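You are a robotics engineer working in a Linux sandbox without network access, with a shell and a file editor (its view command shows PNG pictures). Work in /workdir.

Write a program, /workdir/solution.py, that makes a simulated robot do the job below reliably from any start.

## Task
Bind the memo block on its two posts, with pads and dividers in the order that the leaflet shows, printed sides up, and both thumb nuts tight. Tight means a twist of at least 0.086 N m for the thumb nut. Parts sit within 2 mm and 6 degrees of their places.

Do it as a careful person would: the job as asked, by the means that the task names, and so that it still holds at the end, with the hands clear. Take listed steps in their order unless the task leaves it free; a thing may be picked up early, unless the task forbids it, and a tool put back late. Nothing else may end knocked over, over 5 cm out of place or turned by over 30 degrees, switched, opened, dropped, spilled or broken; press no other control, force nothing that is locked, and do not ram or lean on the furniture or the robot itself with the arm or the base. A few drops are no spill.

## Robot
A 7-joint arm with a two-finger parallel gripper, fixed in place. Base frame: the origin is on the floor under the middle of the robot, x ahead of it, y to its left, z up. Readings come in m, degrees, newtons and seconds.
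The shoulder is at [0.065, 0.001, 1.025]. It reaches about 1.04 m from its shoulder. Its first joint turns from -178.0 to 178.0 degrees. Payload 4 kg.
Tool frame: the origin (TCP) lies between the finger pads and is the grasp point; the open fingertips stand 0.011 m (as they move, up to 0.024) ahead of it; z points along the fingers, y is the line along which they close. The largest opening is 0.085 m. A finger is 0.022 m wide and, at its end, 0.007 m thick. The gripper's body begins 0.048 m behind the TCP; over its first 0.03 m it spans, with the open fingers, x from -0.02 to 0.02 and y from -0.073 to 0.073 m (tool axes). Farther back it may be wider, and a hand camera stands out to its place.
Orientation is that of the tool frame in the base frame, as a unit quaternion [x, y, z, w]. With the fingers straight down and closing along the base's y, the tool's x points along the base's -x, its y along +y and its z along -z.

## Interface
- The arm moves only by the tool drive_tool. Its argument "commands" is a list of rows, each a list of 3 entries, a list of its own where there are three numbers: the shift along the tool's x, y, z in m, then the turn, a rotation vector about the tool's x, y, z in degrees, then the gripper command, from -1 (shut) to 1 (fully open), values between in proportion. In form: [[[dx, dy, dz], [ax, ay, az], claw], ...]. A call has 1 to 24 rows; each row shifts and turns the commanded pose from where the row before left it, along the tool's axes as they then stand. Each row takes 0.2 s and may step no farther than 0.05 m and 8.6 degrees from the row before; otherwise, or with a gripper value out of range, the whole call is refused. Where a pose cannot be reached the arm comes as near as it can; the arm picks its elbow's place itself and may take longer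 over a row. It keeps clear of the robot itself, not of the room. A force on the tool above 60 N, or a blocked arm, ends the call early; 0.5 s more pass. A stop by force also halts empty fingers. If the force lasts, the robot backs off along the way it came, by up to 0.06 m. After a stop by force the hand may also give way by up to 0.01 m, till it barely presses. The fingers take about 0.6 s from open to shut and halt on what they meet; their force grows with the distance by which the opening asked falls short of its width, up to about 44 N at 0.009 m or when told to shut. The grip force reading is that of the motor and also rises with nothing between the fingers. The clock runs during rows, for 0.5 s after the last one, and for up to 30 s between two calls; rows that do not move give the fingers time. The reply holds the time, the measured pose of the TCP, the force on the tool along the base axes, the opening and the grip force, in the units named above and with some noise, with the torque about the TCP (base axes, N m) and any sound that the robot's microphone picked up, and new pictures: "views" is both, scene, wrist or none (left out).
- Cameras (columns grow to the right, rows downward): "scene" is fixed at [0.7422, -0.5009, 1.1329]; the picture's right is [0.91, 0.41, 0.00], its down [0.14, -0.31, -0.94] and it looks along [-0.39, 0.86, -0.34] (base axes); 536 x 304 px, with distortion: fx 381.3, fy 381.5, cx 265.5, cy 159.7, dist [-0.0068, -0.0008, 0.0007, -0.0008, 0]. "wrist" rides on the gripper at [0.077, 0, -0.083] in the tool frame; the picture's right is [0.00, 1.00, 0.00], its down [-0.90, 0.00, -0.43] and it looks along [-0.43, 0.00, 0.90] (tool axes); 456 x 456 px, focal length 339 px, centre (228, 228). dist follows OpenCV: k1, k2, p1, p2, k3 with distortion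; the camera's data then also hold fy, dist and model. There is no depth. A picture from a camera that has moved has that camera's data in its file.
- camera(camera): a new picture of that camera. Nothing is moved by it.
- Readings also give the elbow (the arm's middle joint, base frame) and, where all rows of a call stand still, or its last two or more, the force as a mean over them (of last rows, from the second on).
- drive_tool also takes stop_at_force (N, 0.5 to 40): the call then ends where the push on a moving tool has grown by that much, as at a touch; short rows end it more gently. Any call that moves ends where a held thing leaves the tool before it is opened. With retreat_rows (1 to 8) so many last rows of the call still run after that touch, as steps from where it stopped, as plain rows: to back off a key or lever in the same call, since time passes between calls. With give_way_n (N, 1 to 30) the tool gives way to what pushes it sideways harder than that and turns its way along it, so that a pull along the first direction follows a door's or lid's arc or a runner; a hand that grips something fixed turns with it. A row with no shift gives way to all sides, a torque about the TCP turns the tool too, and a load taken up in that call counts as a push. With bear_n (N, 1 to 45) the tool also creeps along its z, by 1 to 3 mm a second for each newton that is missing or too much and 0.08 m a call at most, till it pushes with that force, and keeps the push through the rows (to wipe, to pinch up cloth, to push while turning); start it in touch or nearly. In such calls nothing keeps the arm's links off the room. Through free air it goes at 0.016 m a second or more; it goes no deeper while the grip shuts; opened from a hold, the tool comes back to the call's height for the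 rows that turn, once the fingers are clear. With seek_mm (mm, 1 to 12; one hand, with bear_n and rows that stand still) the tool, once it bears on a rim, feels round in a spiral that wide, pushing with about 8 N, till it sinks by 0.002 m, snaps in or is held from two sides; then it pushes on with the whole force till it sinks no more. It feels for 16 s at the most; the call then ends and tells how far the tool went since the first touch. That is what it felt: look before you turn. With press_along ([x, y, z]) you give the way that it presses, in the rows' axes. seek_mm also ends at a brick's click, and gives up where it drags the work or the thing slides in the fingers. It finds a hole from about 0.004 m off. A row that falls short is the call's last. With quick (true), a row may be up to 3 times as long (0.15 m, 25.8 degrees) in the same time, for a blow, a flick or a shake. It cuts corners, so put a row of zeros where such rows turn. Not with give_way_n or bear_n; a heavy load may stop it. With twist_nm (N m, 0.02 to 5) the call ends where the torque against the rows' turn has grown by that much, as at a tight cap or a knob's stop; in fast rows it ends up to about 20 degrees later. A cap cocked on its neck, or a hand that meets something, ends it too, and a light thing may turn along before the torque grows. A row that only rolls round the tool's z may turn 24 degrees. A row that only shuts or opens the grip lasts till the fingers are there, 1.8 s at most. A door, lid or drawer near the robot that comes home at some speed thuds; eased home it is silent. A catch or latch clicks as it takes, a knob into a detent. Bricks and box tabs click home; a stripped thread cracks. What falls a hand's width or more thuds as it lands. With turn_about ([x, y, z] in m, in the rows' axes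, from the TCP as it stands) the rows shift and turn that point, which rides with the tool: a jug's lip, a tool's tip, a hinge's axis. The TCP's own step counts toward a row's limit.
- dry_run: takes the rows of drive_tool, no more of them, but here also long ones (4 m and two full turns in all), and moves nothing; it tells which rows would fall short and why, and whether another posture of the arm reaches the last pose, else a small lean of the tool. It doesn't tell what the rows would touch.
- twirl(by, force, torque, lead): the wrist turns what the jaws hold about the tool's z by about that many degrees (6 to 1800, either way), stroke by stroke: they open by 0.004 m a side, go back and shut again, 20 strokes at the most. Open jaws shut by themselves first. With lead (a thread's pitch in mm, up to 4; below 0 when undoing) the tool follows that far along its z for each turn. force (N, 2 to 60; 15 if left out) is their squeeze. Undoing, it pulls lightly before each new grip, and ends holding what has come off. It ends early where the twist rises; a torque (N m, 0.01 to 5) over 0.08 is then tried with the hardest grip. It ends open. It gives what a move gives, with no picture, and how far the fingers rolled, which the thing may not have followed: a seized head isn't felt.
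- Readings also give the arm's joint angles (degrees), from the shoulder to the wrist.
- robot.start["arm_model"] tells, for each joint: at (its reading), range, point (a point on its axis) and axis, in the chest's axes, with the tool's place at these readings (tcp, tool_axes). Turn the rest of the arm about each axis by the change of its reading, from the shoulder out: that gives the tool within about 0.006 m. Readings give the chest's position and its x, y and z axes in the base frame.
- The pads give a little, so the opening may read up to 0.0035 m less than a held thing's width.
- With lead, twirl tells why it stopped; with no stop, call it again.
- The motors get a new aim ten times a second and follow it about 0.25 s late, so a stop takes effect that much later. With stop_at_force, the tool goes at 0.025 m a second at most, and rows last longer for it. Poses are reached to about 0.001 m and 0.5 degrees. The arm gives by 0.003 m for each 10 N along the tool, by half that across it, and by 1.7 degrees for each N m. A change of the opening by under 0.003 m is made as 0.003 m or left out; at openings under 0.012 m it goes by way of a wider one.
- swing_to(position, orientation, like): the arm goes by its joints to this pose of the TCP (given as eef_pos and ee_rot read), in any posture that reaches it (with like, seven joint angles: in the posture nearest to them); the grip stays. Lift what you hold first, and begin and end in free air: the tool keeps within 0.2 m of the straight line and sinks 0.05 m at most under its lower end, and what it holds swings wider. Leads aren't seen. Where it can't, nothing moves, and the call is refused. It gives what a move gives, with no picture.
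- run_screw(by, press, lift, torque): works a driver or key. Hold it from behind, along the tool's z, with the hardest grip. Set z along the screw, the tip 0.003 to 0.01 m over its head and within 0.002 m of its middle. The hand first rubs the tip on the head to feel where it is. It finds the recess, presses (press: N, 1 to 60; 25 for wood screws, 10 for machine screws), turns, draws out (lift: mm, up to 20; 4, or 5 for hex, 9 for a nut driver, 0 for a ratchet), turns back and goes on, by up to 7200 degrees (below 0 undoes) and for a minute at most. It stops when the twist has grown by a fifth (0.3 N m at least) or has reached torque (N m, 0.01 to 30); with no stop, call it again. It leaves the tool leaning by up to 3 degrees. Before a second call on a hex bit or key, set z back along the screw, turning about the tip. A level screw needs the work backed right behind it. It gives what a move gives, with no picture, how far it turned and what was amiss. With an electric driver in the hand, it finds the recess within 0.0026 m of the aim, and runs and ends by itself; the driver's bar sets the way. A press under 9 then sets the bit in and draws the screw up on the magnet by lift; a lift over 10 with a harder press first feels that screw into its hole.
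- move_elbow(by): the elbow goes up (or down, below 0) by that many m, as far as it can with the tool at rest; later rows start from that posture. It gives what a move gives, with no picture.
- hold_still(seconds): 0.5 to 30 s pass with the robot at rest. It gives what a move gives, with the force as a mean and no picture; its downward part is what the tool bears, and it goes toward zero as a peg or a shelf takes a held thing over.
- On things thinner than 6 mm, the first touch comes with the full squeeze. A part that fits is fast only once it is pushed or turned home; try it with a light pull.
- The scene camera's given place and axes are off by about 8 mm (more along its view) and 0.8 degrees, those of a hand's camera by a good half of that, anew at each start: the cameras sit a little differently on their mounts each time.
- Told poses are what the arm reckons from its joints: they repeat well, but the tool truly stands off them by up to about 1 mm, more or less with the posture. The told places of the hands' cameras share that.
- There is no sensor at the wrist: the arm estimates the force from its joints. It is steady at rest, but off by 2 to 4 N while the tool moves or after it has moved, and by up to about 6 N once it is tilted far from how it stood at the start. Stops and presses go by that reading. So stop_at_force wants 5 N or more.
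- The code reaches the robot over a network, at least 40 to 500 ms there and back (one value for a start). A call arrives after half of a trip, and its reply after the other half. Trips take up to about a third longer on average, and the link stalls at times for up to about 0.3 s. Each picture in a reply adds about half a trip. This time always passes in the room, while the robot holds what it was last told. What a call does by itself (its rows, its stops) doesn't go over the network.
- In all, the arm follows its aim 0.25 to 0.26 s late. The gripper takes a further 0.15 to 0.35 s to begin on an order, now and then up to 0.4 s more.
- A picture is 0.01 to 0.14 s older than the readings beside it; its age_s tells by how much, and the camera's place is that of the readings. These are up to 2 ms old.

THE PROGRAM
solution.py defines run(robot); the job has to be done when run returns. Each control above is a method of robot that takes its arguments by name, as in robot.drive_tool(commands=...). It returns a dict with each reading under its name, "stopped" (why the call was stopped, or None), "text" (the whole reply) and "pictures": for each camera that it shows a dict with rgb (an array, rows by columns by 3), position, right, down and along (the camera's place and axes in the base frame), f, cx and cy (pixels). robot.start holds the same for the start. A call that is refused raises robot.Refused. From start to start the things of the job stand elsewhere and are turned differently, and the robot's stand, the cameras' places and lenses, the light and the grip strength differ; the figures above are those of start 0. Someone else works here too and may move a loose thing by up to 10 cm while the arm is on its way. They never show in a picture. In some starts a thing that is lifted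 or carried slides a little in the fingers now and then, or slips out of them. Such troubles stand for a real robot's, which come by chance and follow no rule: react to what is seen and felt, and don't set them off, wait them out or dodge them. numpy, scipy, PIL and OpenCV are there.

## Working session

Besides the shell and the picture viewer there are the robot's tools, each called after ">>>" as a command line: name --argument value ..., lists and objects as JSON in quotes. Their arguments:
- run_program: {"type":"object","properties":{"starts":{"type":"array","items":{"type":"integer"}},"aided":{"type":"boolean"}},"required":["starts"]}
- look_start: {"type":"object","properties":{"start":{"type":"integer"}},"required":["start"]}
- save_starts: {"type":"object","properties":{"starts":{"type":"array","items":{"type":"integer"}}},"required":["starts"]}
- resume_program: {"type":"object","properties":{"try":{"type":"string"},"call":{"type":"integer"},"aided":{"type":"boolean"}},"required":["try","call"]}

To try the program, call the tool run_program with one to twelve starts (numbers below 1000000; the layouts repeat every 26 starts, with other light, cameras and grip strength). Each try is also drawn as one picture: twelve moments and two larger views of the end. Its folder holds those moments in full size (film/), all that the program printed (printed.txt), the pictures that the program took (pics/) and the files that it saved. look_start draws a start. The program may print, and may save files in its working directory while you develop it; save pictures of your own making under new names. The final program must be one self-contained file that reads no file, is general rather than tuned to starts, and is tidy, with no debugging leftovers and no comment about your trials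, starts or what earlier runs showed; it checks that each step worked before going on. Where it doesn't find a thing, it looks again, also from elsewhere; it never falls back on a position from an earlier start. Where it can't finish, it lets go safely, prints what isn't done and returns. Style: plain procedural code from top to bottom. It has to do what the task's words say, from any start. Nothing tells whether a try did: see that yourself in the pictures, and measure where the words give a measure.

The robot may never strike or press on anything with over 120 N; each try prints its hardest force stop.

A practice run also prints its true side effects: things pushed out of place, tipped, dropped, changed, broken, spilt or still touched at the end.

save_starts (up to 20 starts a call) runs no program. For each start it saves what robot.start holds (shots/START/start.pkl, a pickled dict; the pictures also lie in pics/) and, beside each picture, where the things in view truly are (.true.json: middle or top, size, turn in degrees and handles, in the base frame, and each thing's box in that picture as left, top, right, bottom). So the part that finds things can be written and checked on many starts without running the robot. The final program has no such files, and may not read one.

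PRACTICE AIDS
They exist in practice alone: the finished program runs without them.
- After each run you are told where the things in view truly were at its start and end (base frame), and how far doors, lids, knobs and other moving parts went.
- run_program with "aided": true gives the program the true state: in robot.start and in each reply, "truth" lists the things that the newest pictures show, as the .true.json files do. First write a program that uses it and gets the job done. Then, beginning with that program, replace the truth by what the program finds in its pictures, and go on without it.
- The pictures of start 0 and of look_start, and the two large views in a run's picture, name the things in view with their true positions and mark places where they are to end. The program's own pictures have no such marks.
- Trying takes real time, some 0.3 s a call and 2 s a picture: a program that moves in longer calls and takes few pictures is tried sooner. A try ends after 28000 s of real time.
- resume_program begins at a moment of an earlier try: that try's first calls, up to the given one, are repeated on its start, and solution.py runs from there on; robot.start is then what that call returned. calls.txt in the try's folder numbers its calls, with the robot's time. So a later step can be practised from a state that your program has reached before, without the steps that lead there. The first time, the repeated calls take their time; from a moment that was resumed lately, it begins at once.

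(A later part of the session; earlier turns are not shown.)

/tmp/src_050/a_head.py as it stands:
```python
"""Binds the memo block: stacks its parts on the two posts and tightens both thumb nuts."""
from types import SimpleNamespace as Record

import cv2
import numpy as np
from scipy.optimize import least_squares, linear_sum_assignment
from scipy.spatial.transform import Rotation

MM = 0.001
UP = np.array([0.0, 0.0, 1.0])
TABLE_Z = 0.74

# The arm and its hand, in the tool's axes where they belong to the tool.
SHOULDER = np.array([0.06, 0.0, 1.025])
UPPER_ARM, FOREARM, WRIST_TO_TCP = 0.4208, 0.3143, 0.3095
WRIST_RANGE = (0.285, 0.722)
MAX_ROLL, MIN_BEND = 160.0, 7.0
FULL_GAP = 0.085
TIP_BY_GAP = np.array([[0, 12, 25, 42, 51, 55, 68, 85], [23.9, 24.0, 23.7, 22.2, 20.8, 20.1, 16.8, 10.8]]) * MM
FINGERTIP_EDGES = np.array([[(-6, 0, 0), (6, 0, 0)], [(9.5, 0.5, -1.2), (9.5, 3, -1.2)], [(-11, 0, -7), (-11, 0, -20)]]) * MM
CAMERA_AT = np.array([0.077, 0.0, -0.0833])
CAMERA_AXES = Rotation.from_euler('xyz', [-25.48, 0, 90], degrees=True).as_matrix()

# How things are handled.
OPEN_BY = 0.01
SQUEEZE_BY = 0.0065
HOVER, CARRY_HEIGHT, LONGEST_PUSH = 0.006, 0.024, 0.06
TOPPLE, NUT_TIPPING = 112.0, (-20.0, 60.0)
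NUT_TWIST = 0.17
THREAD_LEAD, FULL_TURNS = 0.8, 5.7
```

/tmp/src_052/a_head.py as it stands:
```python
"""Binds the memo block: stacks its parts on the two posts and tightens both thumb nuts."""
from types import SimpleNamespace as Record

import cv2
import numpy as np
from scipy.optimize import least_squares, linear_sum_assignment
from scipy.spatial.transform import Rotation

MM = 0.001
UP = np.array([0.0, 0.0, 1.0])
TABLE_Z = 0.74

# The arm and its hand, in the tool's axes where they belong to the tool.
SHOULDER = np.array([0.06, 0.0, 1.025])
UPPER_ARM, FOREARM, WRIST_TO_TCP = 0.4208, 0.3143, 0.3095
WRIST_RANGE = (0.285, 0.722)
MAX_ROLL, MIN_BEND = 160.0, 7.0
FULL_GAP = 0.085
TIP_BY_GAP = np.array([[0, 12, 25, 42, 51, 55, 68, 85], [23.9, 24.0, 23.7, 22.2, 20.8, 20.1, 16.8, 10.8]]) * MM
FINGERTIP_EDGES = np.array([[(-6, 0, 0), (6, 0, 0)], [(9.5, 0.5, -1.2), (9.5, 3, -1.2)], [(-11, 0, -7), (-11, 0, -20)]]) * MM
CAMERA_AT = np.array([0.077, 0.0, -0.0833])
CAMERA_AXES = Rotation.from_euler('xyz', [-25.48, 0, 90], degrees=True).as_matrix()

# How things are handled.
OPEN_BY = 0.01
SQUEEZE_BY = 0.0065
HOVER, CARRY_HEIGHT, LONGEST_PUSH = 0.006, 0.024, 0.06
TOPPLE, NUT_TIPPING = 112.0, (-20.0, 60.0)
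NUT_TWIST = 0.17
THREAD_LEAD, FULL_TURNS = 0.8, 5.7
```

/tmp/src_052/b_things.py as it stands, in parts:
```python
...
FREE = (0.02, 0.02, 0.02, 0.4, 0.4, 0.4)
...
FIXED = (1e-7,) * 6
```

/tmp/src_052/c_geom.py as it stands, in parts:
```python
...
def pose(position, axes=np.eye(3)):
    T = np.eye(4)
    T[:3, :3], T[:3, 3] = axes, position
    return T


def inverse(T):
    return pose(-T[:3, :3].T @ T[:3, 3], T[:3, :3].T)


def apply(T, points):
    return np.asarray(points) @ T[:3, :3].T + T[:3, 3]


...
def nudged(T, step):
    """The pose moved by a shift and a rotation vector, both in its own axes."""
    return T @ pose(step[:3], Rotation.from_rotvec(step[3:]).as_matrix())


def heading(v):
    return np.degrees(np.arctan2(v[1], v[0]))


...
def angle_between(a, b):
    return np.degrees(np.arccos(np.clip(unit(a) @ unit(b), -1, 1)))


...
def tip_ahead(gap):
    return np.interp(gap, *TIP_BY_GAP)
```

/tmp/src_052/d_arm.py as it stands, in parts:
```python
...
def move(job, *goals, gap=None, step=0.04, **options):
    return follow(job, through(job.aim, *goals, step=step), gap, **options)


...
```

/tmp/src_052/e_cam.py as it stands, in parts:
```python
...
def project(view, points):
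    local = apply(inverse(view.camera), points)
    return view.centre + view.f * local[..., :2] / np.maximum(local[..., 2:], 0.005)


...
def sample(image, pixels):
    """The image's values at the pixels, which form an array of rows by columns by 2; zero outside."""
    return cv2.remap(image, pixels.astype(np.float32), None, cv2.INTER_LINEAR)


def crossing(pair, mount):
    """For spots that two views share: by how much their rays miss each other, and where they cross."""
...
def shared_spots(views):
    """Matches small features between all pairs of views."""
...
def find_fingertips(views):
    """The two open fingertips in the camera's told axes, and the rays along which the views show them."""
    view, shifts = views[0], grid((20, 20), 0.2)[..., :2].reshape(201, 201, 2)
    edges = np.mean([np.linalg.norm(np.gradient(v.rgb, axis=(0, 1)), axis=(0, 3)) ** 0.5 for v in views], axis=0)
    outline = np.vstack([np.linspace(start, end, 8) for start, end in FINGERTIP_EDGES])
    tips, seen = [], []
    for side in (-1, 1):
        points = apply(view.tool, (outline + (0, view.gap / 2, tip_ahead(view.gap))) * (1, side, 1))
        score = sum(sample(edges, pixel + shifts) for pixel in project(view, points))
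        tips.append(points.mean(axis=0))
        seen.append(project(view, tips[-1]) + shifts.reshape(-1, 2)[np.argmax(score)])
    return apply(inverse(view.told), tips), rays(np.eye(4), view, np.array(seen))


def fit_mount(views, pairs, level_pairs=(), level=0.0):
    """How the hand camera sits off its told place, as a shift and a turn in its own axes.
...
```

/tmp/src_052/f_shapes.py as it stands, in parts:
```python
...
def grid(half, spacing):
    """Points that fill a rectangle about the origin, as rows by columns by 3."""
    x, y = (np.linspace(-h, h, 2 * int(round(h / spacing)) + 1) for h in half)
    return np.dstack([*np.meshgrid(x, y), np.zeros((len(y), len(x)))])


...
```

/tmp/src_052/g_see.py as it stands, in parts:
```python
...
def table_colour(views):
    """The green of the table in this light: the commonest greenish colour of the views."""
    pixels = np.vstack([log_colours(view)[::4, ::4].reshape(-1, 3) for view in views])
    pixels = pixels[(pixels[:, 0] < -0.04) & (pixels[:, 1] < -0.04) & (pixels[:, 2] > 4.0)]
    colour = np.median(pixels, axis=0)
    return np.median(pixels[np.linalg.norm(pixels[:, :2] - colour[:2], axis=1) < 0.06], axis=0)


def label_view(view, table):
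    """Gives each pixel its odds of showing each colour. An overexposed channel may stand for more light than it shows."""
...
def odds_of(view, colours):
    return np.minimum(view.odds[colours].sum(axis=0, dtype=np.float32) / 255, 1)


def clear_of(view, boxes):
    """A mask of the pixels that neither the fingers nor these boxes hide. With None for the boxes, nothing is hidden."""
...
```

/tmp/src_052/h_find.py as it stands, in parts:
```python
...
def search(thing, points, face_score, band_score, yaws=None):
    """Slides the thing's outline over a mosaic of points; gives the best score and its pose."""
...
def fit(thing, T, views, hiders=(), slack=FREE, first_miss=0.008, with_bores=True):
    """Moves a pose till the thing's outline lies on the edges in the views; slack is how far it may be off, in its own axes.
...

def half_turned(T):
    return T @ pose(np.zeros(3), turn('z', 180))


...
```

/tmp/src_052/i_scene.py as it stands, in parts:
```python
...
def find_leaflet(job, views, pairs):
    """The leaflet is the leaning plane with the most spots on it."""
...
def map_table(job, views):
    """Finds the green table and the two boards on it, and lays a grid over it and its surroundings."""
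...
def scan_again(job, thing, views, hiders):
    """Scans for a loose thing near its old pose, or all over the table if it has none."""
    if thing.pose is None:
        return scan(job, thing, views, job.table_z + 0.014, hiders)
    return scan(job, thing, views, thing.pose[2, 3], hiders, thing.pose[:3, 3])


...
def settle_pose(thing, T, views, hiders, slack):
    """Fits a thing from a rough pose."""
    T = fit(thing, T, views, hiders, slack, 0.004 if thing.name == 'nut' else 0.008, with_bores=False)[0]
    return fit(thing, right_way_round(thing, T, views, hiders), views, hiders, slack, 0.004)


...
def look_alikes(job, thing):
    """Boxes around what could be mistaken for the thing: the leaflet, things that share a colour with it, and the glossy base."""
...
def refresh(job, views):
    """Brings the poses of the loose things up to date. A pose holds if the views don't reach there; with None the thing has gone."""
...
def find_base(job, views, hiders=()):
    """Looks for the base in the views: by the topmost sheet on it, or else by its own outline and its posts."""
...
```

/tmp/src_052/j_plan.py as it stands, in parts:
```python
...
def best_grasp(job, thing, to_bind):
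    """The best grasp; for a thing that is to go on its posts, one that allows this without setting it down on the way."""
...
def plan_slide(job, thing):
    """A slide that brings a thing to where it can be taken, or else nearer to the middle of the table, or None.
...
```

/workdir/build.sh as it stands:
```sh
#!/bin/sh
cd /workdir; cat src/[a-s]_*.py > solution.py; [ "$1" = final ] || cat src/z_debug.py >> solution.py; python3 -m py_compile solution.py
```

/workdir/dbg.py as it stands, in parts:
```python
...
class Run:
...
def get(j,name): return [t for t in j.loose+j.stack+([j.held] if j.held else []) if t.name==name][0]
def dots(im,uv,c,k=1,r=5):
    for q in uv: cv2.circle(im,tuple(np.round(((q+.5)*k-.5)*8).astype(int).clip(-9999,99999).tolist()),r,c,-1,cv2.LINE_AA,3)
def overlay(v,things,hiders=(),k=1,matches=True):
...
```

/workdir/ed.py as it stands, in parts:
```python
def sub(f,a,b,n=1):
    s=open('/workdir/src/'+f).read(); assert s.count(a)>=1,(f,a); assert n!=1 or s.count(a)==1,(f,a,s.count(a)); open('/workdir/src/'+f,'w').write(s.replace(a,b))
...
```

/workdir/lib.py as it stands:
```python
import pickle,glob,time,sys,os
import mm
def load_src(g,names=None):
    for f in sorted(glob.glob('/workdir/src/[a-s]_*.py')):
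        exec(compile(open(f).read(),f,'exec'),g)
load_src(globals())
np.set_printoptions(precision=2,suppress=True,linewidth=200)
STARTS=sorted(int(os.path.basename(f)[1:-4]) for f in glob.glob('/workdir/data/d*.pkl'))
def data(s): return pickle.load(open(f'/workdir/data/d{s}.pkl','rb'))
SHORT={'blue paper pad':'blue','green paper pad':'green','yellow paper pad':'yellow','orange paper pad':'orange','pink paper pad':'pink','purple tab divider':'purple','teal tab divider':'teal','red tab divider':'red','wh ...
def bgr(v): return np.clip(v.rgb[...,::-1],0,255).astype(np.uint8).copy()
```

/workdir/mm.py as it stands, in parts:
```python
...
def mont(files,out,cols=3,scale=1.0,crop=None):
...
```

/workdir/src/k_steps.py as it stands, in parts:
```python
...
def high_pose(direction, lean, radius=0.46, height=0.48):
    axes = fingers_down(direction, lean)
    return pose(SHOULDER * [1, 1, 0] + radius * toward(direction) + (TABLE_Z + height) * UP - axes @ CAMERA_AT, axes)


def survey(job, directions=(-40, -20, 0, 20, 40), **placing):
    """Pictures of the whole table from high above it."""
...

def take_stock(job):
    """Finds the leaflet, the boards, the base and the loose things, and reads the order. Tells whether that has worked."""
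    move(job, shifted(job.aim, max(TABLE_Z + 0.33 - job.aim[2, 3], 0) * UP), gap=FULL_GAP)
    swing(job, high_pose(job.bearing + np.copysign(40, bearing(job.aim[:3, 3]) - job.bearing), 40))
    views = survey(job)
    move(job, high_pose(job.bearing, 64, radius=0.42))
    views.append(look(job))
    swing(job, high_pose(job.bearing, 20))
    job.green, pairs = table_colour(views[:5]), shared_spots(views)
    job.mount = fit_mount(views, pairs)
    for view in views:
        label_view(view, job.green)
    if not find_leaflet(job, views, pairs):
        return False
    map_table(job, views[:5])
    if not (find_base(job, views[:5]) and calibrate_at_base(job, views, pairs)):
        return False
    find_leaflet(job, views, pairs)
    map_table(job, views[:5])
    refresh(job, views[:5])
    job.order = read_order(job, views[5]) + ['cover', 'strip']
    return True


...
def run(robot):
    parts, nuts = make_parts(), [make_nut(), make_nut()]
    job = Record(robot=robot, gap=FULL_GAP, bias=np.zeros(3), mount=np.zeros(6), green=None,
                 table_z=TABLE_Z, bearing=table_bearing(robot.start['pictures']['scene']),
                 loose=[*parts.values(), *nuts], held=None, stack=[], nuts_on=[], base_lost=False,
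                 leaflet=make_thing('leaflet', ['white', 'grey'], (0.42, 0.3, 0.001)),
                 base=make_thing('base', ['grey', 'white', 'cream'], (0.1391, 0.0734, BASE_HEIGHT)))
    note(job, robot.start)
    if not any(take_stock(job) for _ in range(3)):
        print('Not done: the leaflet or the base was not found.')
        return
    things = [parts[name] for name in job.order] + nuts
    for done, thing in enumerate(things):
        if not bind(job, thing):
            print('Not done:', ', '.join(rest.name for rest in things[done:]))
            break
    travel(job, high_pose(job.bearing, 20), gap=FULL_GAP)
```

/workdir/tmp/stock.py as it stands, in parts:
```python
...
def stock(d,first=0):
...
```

View /workdir/tmp/m.png

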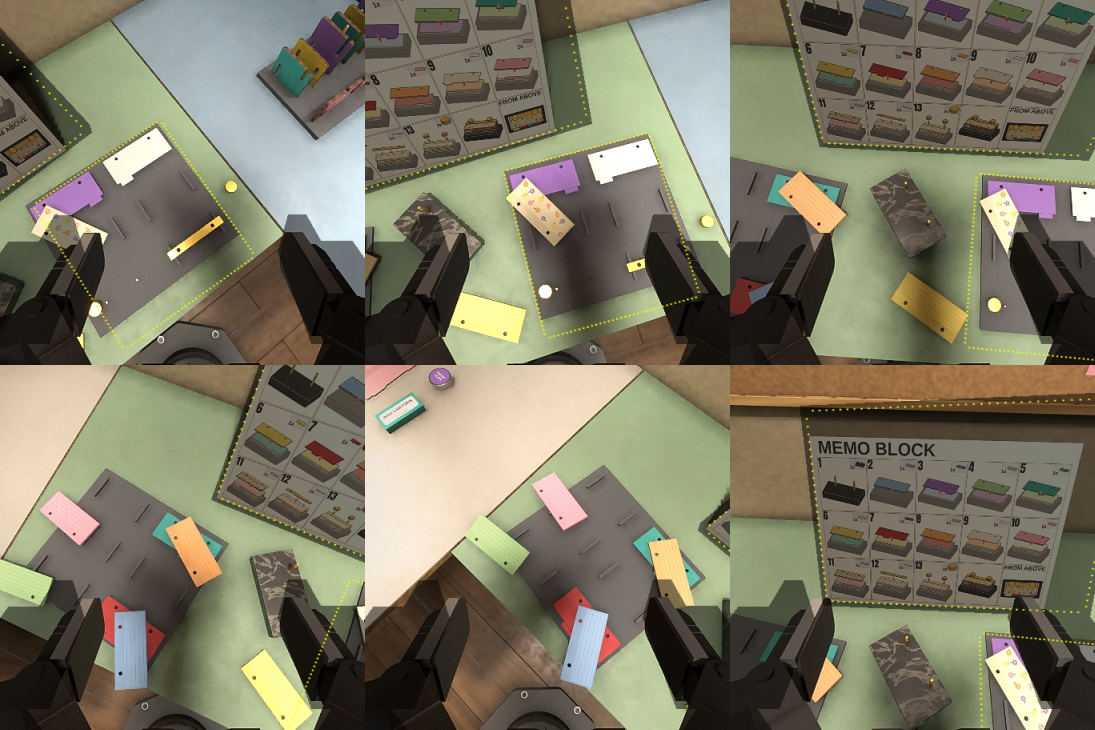

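```bash
cd /workdir; python3 - <<'P'
from tmp.stock import *
job,views=stock('runs/052_start193',0)
pairs=shared_spots(views)
tips,sights=find_fingertips(views)
v=views[0]; print('shift px',project(Record(camera=np.eye(4),centre=v.centre,f=v.f),sights)-project(Record(camera=np.eye(4),centre=v.centre,f=v.f),tips))
def mount_with(turned):
    across = [np.eye(3) - np.outer(ray, ray) for ray in Rotation.from_rotvec(turned).apply(sights)]
    return np.r_[np.linalg.solve(sum(across), across[0] @ tips[0] + across[1] @ tips[1]), turned]
print(mount_with(np.zeros(3))*1000)
for p in np.arange(-10,4.1,2):
    def f(x): return np.concatenate([crossing(q,mount_with(np.r_[np.radians(p),x]))[0] for q in pairs])/MM
    s=least_squares(f,[0,0],loss='cauchy',f_scale=1,x_scale=.01); m=mount_with(np.r_[np.radians(p),s.x])
    z=np.concatenate([crossing(q,m)[1][:,2] for q in pairs])
    print(p,round(s.cost,1),np.degrees(s.x),m[:3]*1000,np.median(abs(f(s.x))).round(2),np.percentile(z,[3,10]).round(3),[np.median(crossing(q,m)[0]*1000).round(1) for q in pairs])
im=cv2.resize(np.mean([bgr(v) for v in views],0).astype(np.uint8),None,fx=2,fy=2)
cam=Record(camera=np.eye(4),centre=v.centre,f=v.f)
dots(im,project(cam,sights),(0,0,255),2,16); dots(im,project(cam,tips),(0,255,255),2,16)
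cv2.imwrite('tmp/m.png',im[450:])
print([json.load(open(f)).get('f') for f in glob.glob('runs/05[02]_start1[89]3/pics/001_wrist.json')])
print(open('runs/052_start193/pics/001_wrist.json').read())
P
```

```text
shift px [[ -5.6 -20. ]
 [  2.6  -4.8]]
[0.71 5.1  3.86 0.   0.   0.  ]
-10.0 216.7 [-0.38  0.28] [  1.71 -13.57  10.16] 0.86 [0.78 0.79] [np.float64(0.8), np.float64(-0.1), np.float64(-0.1), np.float64(0.2), np.float64(-0.8), np.float64(0.5), np.float64(-1.3), np.float64(-0.1), np.float64(-0.2), np.float64(-0.5)]
-8.0 208.2 [-0.4   0.25] [ 1.75 -9.93  8.64] 0.8 [0.77 0.78] [np.float64(0.8), np.float64(-0.3), np.float64(-0.1), np.float64(0.0), np.float64(-0.9), np.float64(0.4), np.float64(-1.3), np.float64(-1.1), np.float64(-0.2), np.float64(0.7)]
-6.0 237.6 [-0.46  0.24] [ 1.85 -6.23  7.26] 0.98 [0.77 0.77] [np.float64(0.8), np.float64(-0.3), np.float64(-0.0), np.float64(-0.0), np.float64(-0.7), np.float64(0.5), np.float64(-1.1), np.float64(-2.0), np.float64(-0.2), np.float64(2.0)]
-4.0 269.0 [-0.49  0.24] [ 1.92 -2.48  6.01] 0.92 [0.76 0.76] [np.float64(0.7), np.float64(-0.3), np.float64(0.2), np.float64(-0.1), np.float64(-0.7), np.float64(0.6), np.float64(-0.7), np.float64(-3.3), np.float64(-0.2), np.float64(3.4)]
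-2.0 295.7 [-0.45  0.25] [1.84 1.3  4.88] 0.88 [0.75 0.76] [np.float64(0.0), np.float64(-0.4), np.float64(0.2), np.float64(-0.4), np.float64(-0.1), np.float64(0.4), np.float64(-0.7), np.float64(-4.7), np.float64(-0.3), np.float64(4.7)]
0.0 323.9 [-0.43  0.26] [1.79 5.12 3.89] 0.86 [0.74 0.74] [np.float64(-0.3), np.float64(-0.8), np.float64(0.1), np.float64(-0.8), np.float64(-0.1), np.float64(0.2), np.float64(-0.4), np.float64(-5.6), np.float64(-0.4), np.float64(6.0)]
2.0 359.6 [-0.47  0.24] [1.86 8.98 3.04] 1.06 [0.73 0.73] [np.float64(-0.7), np.float64(-0.4), np.float64(-0.0), np.float64(-1.1), np.float64(0.2), np.float64(0.2), np.float64(0.2), np.float64(-6.5), np.float64(-0.4), np.float64(7.6)]
4.0 402.1 [-0.55  0.2 ] [ 2.02 12.86  2.31] 1.26 [0.72 0.72] [np.float64(-1.1), np.float64(-0.5), np.float64(0.1), np.float64(-1.1), np.float64(0.3), np.float64(0.8), np.float64(0.4), np.float64(-7.1), np.float64(-0.3), np.float64(9.3)]
[]Traceback (most recent call last):
  File "<stdin>", line 20, in <module>
FileNotFoundError: [Errno 2] No such file or directory: 'runs/052_start193/pics/001_wrist.json'
```

View /workdir/tmp/m.png

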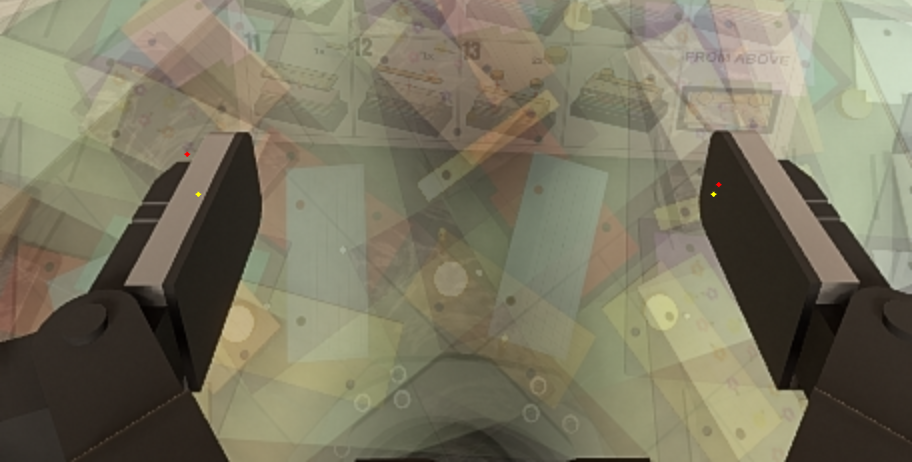

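```bash
cd /workdir; python3 - <<'P'
from tmp.stock import *
def maps(views,R=45,st=0.5):
    view=views[0]; shifts=grid((R,R),st)[...,:2]
    edges = np.mean([np.linalg.norm(np.gradient(v.rgb, axis=(0, 1)), axis=(0, 3)) ** 0.5 for v in views], axis=0)
    outline = np.vstack([np.linspace(start, end, 8) for start, end in FINGERTIP_EDGES]); out=[]
    for side in (-1,1):
        points = apply(view.tool, (outline + (0, view.gap / 2, tip_ahead(view.gap))) * (1, side, 1))
        out.append(sum(sample(edges, pixel + shifts) for pixel in project(view, points))/len(points))
    return out,shifts
seen=set(); rows=[]
for d in sorted(glob.glob('runs/0[345]*'),reverse=True):
    s=int(d.split('start')[1])
    if s in seen or not os.path.exists(d+'/pics/000_scene.png') or len(glob.glob(d+'/pics/*_wrist.png'))<7: continue
    if os.path.exists(d+'/log.txt') and 'take_stock' not in open(d+'/log.txt').read(400): continue
    seen.add(s); job,views=stock(d); m,sh=maps(views)
    b=[sh.reshape(-1,2)[np.argmax(x)] for x in m]
    rows.append((s,*b[0],*b[1],m[0].max(),m[1].max()))
    if s==193:
        im=np.hstack([cv2.resize(np.clip(x/max(y.max() for y in m)*255,0,255).astype(np.uint8),None,fx=2,fy=2) for x in m]); cv2.imwrite('tmp/m.png',im)
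rows=np.array(rows); print(len(rows)); print(rows[:,1:5].std(0),rows[:,1:5].mean(0))
print(rows[(abs(rows[:,1:5]).max(1)>19)|(abs(rows[:,2]-rows[:,4])>4)])
P
```

```text
86
[10.43  8.53  8.7   8.62] [ 0.88 -0.6   1.18 -0.9 ]
[[193.    23.5    0.     2.5   -5.     8.72   8.13]
 [188.    11.     3.5   28.     2.5    6.96   7.94]
 [186.    17.   -18.5   -2.5  -24.     6.6    6.08]
 [184.    10.    17.5    5.    12.     7.9    7.18]
 [177.    20.    -6.5   10.    -5.5    8.25   7.24]
 [136.    13.    -3.5   -2.    -8.     8.62   7.  ]
 [139.   -24.     8.5    9.    15.     7.28   7.02]
 [135.    23.    -1.5   10.5   -2.5    7.78   7.63]
 [115.    22.5   -3.5    8.    -4.5    6.64   5.75]
 [106.    -9.5   24.5   11.5   22.5    7.83   7.82]]
```

View /workdir/tmp/m.png

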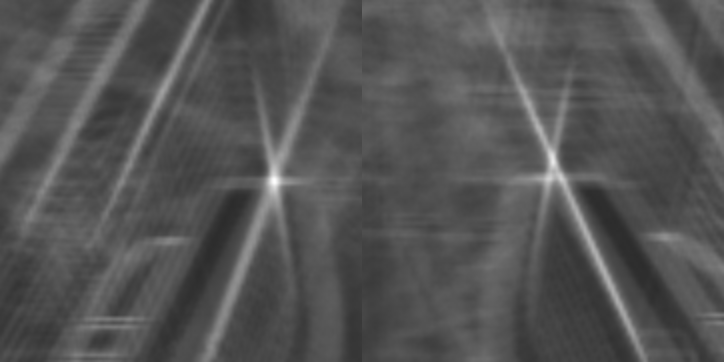

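```bash
cd /workdir; python3 - <<'P'
from ed import *
sub('e_cam.py',"grid((20, 20), 0.2)[..., :2].reshape(201, 201, 2)","grid((50, 50), 0.2)[..., :2].astype(np.float32)")
sub('e_cam.py',"for pixel in project(view, points))","for pixel in project(view, points).astype(np.float32))")
sub('k_steps.py','''def take_stock(job):
    """Finds the leaflet, the boards, the base and the loose things, and reads the order. Tells whether that has worked."""
''','''def take_stock(job, aside):
    """Finds the leaflet, the boards, the base and the loose things, and reads the order. Tells whether that has worked.
    All views are taken that many degrees to one side."""
''')
sub('k_steps.py','''    views = survey(job)
    move(job, high_pose(job.bearing, 64, radius=0.42))
''','''    views = survey(job, np.arange(-40, 41, 20) + aside)
    move(job, high_pose(job.bearing + aside, 64, radius=0.42))
''')
sub('k_steps.py','''    if not find_leaflet(job, views, pairs):
        return False
''','''    if np.degrees(np.linalg.norm(job.mount[3:])) > MOUNT_PLAY or not find_leaflet(job, views, pairs):
        return False
''')
sub('k_steps.py',"any(take_stock(job) for _ in range(3))","any(take_stock(job, aside) for aside in (0, 7, -7, 3))")
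sub('a_head.py',"""degrees=True).as_matrix()
""","""degrees=True).as_matrix()
MOUNT_PLAY = 4.0
""")
P
cat > tmp/mounts.py <<'P'
from tmp.stock import *
from multiprocessing import Pool
import re
def one(d):
    job,views=stock(d); job.green, pairs = table_colour(views[:5]), shared_spots(views)
    t=time.time(); job.mount = fit_mount(views, pairs); t=time.time()-t
    for v in views: label_view(v,job.green)
    ok=find_leaflet(job,views,pairs); map_table(job,views[:5]); fb=find_base(job,views[:5])
    old=None
    if os.path.exists(d+'/log.txt'):
        m=re.search(r'mount \[(.*?)\] \[(.*?)\]',open(d+'/log.txt').read())
        if m: old=np.array((m[1]+' '+m[2]).split(),float)
    new=np.r_[job.mount[:3]*1000,np.degrees(job.mount[3:])]
    return d[-12:],ok,len(job.boards),fb,new,None if old is None else new-old,t
if __name__=='__main__':
    seen={}
    for d in sorted(glob.glob('runs/0[345]*')):
        if not os.path.exists(d+'/pics/000_scene.png') or len(glob.glob(d+'/pics/*_wrist.png'))<7: continue
        if os.path.exists(d+'/log.txt') and 'take_stock' not in open(d+'/log.txt').read(400): continue
        seen[d.split('start')[1]]=d
    R=Pool(2).map(one,list(seen.values()))
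    N=np.array([r[4] for r in R]); D=np.array([r[5] for r in R if r[5] is not None])
    print(len(R),'std',N.std(0),'max',abs(N).max(0),'diff std',D.std(0),'max',abs(D).max(0),'time',np.mean([r[6] for r in R]))
    for r in R:
        if not(r[1] and r[2]==2 and r[3]) or r[0].endswith('193'): print(r)
P
OMP_NUM_THREADS=1 python3 -m tmp.mounts
```

```text
86 std [2.69 2.6  5.49 0.38 0.32 0.29] max [ 6.34  5.98 14.08  1.01  0.83  0.64] diff std [0.2  0.57 0.2  0.29 0.12 0.08] max [0.53 1.66 0.74 0.81 0.36 0.29] time 0.5392067432403564
('052_start193', True, 2, True, array([ -5.04,  -3.04, -10.79,  -0.5 ,   0.14,   0.17]), None, 0.5597529411315918)
```

View /workdir/tmp/m2.png

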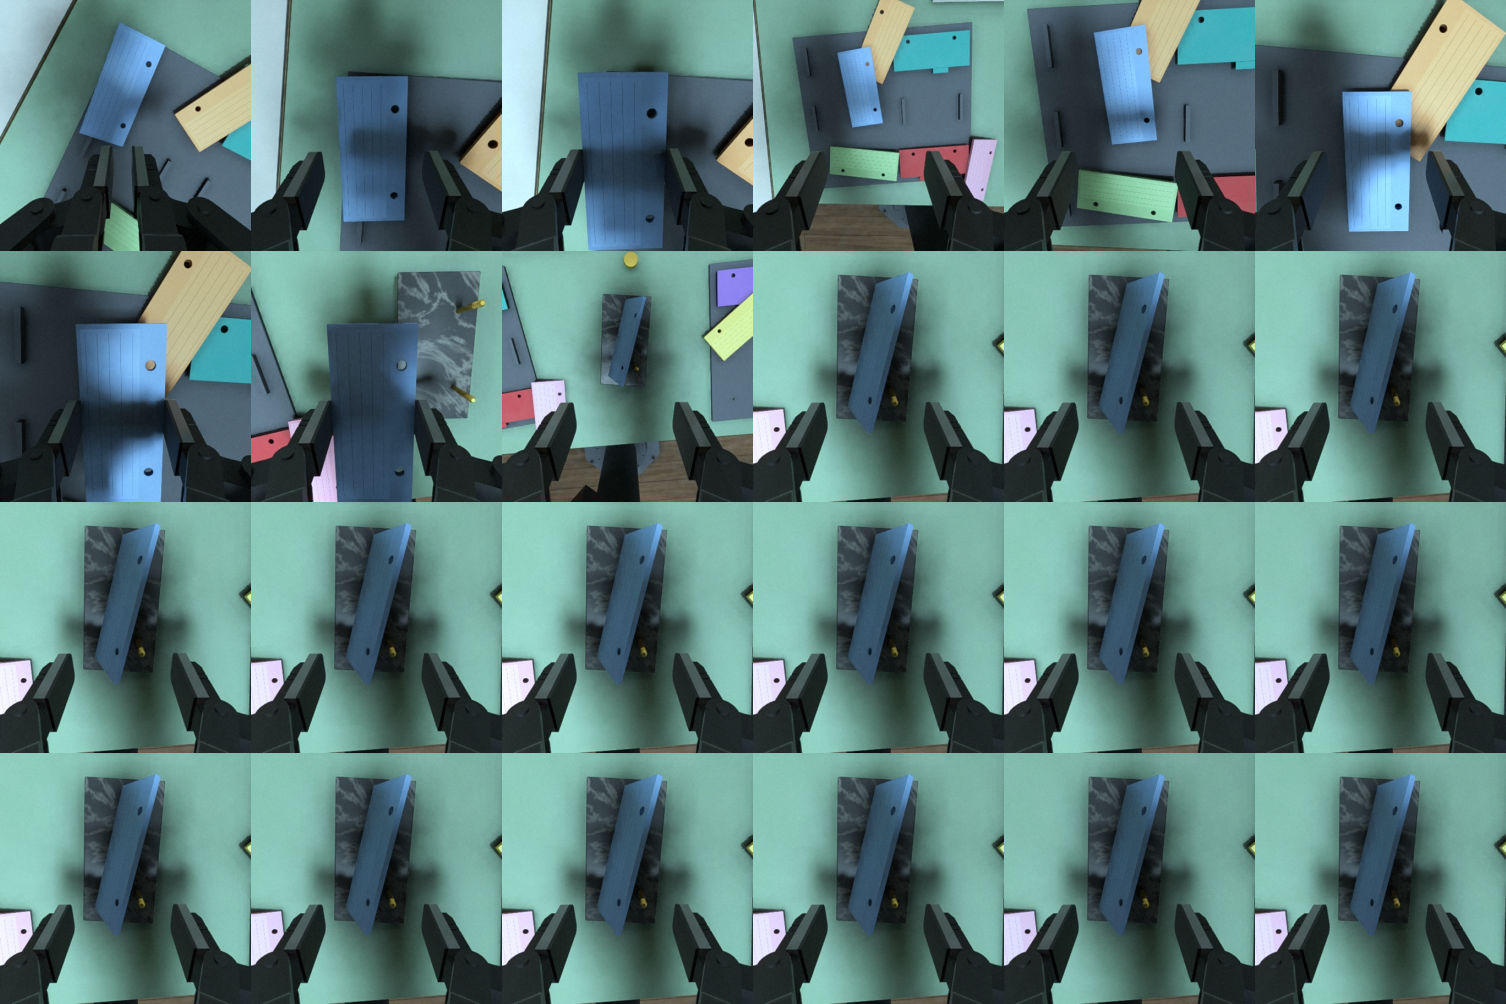

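```bash
cd /workdir; ./build.sh; cat >> solution.py <<'P'
_bind=bind
def bind(job,t):
    return _bind(job,t) and t.name!='blue'
P
grep -c . runs/052_start190/calls.txt
```

```text
105
```

>>> run_program --starts '[190]'

```text
start 190: the program ran to its end; ended at 122 s after 72 calls; force stops 0; side effects: none; picture: runs/053_start190/film.png
truly, at the start (base frame, m): memo block base middle [0.477, 0.356, 0.773], turned -143.0 degrees; blue paper pad middle [0.207, 0.692, 0.754], turned -125.0 degrees; purple tab divider middle [0.672, 0.253, 0.754], turned -44.0 degrees; green paper pad middle [0.161, 0.531, 0.754], turned 132.0 degrees; teal tab divider middle [0.366, 0.586, 0.754], turned -39.0 degrees; yellow paper pad middle [0.621, 0.231, 0.756], turned -6.0 degrees; red tab divider middle [0.25, 0.444, 0.754], turned -40.0 degrees; orange paper pad middle [0.324, 0.653, 0.756], turned 22.0 degrees; white tab divider middle [0.779, 0.148, 0.754], turned -44.0 degrees; pink paper pad middle [0.297, 0.376, 0.75], turned -140.0 degrees; floral memo cover middle [0.733, -0.011, 0.749], turned 97.0 degrees; brass binding strip middle [0.653, 0.019, 0.754], turned -44.0 degrees; thumb nut middle [0.578, 0.428, 0.746], turned -7.0 degrees; thumb nut middle [0.929, 0.237, 0.746], turned 95.0 degrees; pad board middle [0.253, 0.566, 0.746], turned -39.0 degrees
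truly, at the end (base frame, m): memo block base middle [0.477, 0.356, 0.773], turned -143.0 degrees; blue paper pad middle [0.478, 0.354, 0.768], turned -143.0 degrees; purple tab divider middle [0.672, 0.253, 0.754], turned -44.0 degrees; green paper pad middle [0.161, 0.531, 0.754], turned 132.0 degrees; teal tab divider middle [0.366, 0.586, 0.754], turned -39.0 degrees; yellow paper pad middle [0.621, 0.231, 0.756], turned -6.0 degrees; red tab divider middle [0.25, 0.444, 0.754], turned -40.0 degrees; orange paper pad middle [0.324, 0.653, 0.756], turned 22.0 degrees; white tab divider middle [0.779, 0.148, 0.754], turned -44.0 degrees; pink paper pad middle [0.297, 0.376, 0.75], turned -140.0 degrees; floral memo cover middle [0.733, -0.011, 0.749], turned 97.0 degrees; brass binding strip middle [0.653, 0.019, 0.754], turned -44.0 degrees; thumb nut middle [0.578, 0.428, 0.746], turned -7.0 degrees; thumb nut middle [0.929, 0.237, 0.746], turned 95.0 degrees
Not done: blue, purple, green, teal, yellow, red, orange, white, pink, cover, strip, nut, nut
stack 1 nuts 0 views 16 cpu 20
```

```bash
cd /workdir; ./build.sh; ls runs/052_start190/pics | grep wrist.png | tr '\n' ' ' | cut -c1-420; python3 - <<'P'
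from dbg import *
r=Run('053_start190'); j=r.job(9,'pick_up')
r.pics=[p for p in sorted(glob.glob('runs/052_start190/pics/*_wrist.png'),key=lambda f:int(os.path.basename(f).split('_')[0]))][1:]
r.S['gaps']=[0.062]*99
b=get(j,'blue'); b.pose=None; b.last_seen=j.base.pose[:3,3]; ims=[]
for n in (18,19,20,21):
    v=r.view(n,j); refresh(j,[v]); T=b.pose
    print(n,None if T is None else (apply(inverse(j.base.pose),T[:3,3])*1000,heading(T[:3,0]),angle_between(T[:3,2],UP),fit(b,T,[v],(),FIXED,0)[1]))
    ims.append(overlay(v,[(b,T)]))
mm.mont(ims,'tmp/m.png',4,0.8)
print(best_grasp(j,b,True),plan_slide(j,b))
P
```

```text
000_wrist.png 005_wrist.png 007_wrist.png 010_wrist.png 012_wrist.png 014_wrist.png 017_wrist.png 022_wrist.png 024_wrist.png 027_wrist.png 036_wrist.png 039_wrist.png 053_wrist.png 059_wrist.png 062_wrist.png 065_wrist.png 075_wrist.png 080_wrist.png 086_wrist.png 088_wrist.png 091_wrist.png 094_wrist.png 097_wrist.png 100_wrist.png 103_wrist.png 106_wrist.png 108_wrist.png 111_wrist.png 114_wrist.png 116_wrist.png 
18 (array([-11.76,   0.99, -19.82]), np.float64(-154.07452359584659), np.float64(57.14629057247876), 0.678082191780822)
19 (array([-11.76,   0.99, -19.82]), np.float64(-154.07452359584659), np.float64(57.14629057247876), 0.07534246575342465)
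20 (array([-11.76,   0.99, -19.82]), np.float64(-154.07452359584659), np.float64(57.14629057247876), 0.07534246575342465)
21 (array([-11.76,   0.99, -19.82]), np.float64(-154.07452359584659), np.float64(57.14629057247876), 0.0958904109589041)
None None
```

View /workdir/tmp/m.png

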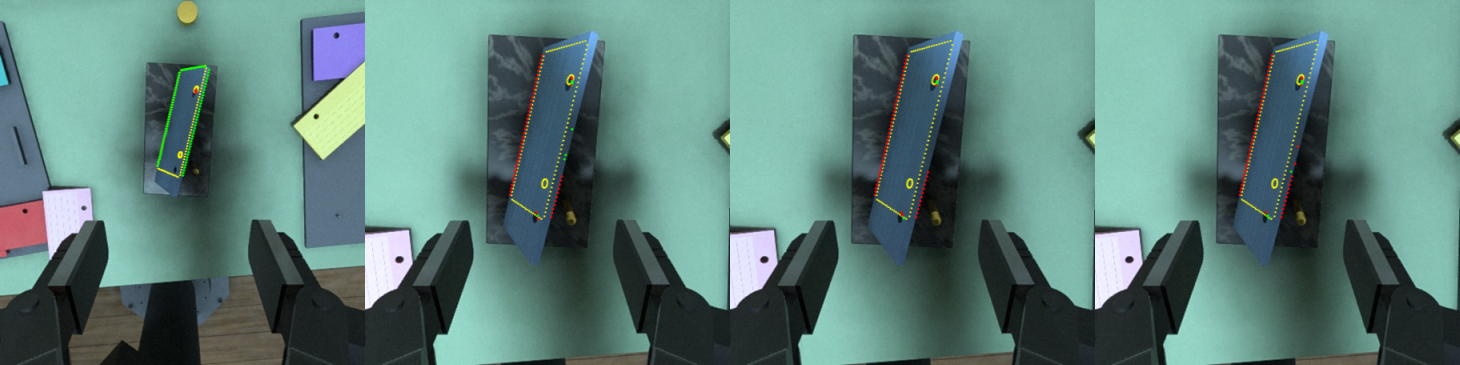

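```bash
cd /workdir; python3 -c "import cv2;print(cv2.__version__,hasattr(cv2,'approxPolyN'))"; python3 - <<'P'
from ed import *
sub('h_find.py','''def half_turned(T):''','''def poses_by_corners(part, T, view, hiders):
    """The poses at any tilt that put the sheet's corners on those of the patch of its colour that the view shows about this pose."""
    patches = (odds_of(view, part.colours) * clear_of(view, hiders) > 0.5).astype(np.uint8)
    numbers = cv2.connectedComponents(cv2.morphologyEx(patches, cv2.MORPH_OPEN, np.ones((3, 3))))[1]
    rows, columns = np.clip(project(view, apply(T, grid(part.half, 0.004))).T[::-1], 0, len(numbers) - 1).astype(int)
    shares = np.bincount(numbers[rows, columns].ravel(), minlength=2)[1:]
    if shares.max() < 0.1 * rows.size:
        return []
    hull = cv2.convexHull(np.argwhere(numbers == np.argmax(shares) + 1)[:, ::-1].astype(np.float32), clockwise=True)[:, 0]
    while len(hull) > 4:
        before, after = np.roll(hull, 1, axis=0) - hull, np.roll(hull, -1, axis=0) - hull
        hull = np.delete(hull, np.argmin(abs(before[:, 0] * after[:, 1] - before[:, 1] * after[:, 0])), axis=0)
    corners, poses = np.array([(-1, -1, 0), (1, -1, 0), (1, 1, 0), (-1, 1, 0)]) * [*part.half, 0], []
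    for first in range(2 * (len(hull) == 4)):
        sights = (np.roll(hull, first, axis=0) - view.centre) / view.f
        _, turns, shifts, misses = cv2.solvePnPGeneric(corners, sights, np.eye(3), None, flags=cv2.SOLVEPNP_IPPE)
        poses += [nudged(view.camera, np.r_[shift, turned].ravel()) for turned, shift, miss in zip(turns, shifts, misses) if miss < 0.03]
    return [way for way in poses if way[2, 2] > 0.05]


def half_turned(T):''')
P
python3 - <<'P'
from dbg import *
r=Run('053_start190'); j=r.job(9,'pick_up')
r.pics=[p for p in sorted(glob.glob('runs/052_start190/pics/*_wrist.png'),key=lambda f:int(os.path.basename(f).split('_')[0]))][1:]
r.S['gaps']=[0.062]*99
b=get(j,'blue'); ims=[]
for n in (18,19):
    b.pose=j.base.pose@pose((0,0,0.004))
    v=r.view(n,j); sc,T0=scan_again(j,b,[v],look_alikes(j,b)); print('scan',sc); best=None
    for S in poses_by_corners(b,T0,v,()):
        T,sh=settle_pose(b,S,[v],(),FREE)
        print(n,apply(inverse(j.base.pose),S[:3,3])*1000,angle_between(S[:3,2],UP),'->',apply(inverse(j.base.pose),T[:3,3])*1000,heading(T[:3,0]),angle_between(T[:3,2],UP),sh)
        if best is None or sh>best[1]: best=T,sh
    ims.append(overlay(v,[(b,best[0])]))
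b.pose=best[0]
mm.mont(ims,'tmp/m.png',4,1)
print(best_grasp(j,b,True)); p=plan_slide(j,b); print(p)
if p: print(apply(inverse(j.base.pose),p.start[:3,3])*1000,p.shift@j.base.pose[:3,:3]*1000)
P
```

```text
4.12.0 True
scan 0.23325787484645844
18 [-1.44  1.44 24.  ] 60.40070272791454 -> [-1.39 -1.23 24.15] -154.25055309608638 63.58349273594484 0.9041095890410958
18 [-1.27  3.59 30.36] 61.23686016121589 -> [ 2.84  4.45 46.37] 26.48381178121567 67.2884636949586 0.5068493150684932
scan 0.24280938506126404
19 [-6.13  1.3  14.53] 56.182605871754994 -> [-1.44 -1.57 24.68] -154.2632748948582 63.41967537539705 0.8904109589041096
namespace(tool=array([[ 0.63,  0.38,  0.67,  0.43],
       [ 0.77, -0.3 , -0.56,  0.36],
       [-0.01,  0.87, -0.49,  0.8 ],
       [ 0.  ,  0.  ,  0.  ,  1.  ]]), up=array([-0.39,  0.81,  0.45]), width=np.float64(0.055712389673021785), depth=np.float64(0.0007811151997132275), cost=np.float64(10.67155622076972), square=False, spin=180, lean=22, shift=np.float64(0.03838850677191149), direct=False)
namespace(start=array([[ 0.43, -0.9 ,  0.  ,  0.55],
       [-0.9 , -0.43,  0.  ,  0.4 ],
       [ 0.  ,  0.  , -1.  ,  0.81],
       [ 0.  ,  0.  ,  0.  ,  1.  ]]), shift=array([-0.04, -0.02,  0.  ]), pushing=True)
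[-81.12   7.78  44.68] [39.27 -7.62 -0.  ]
```

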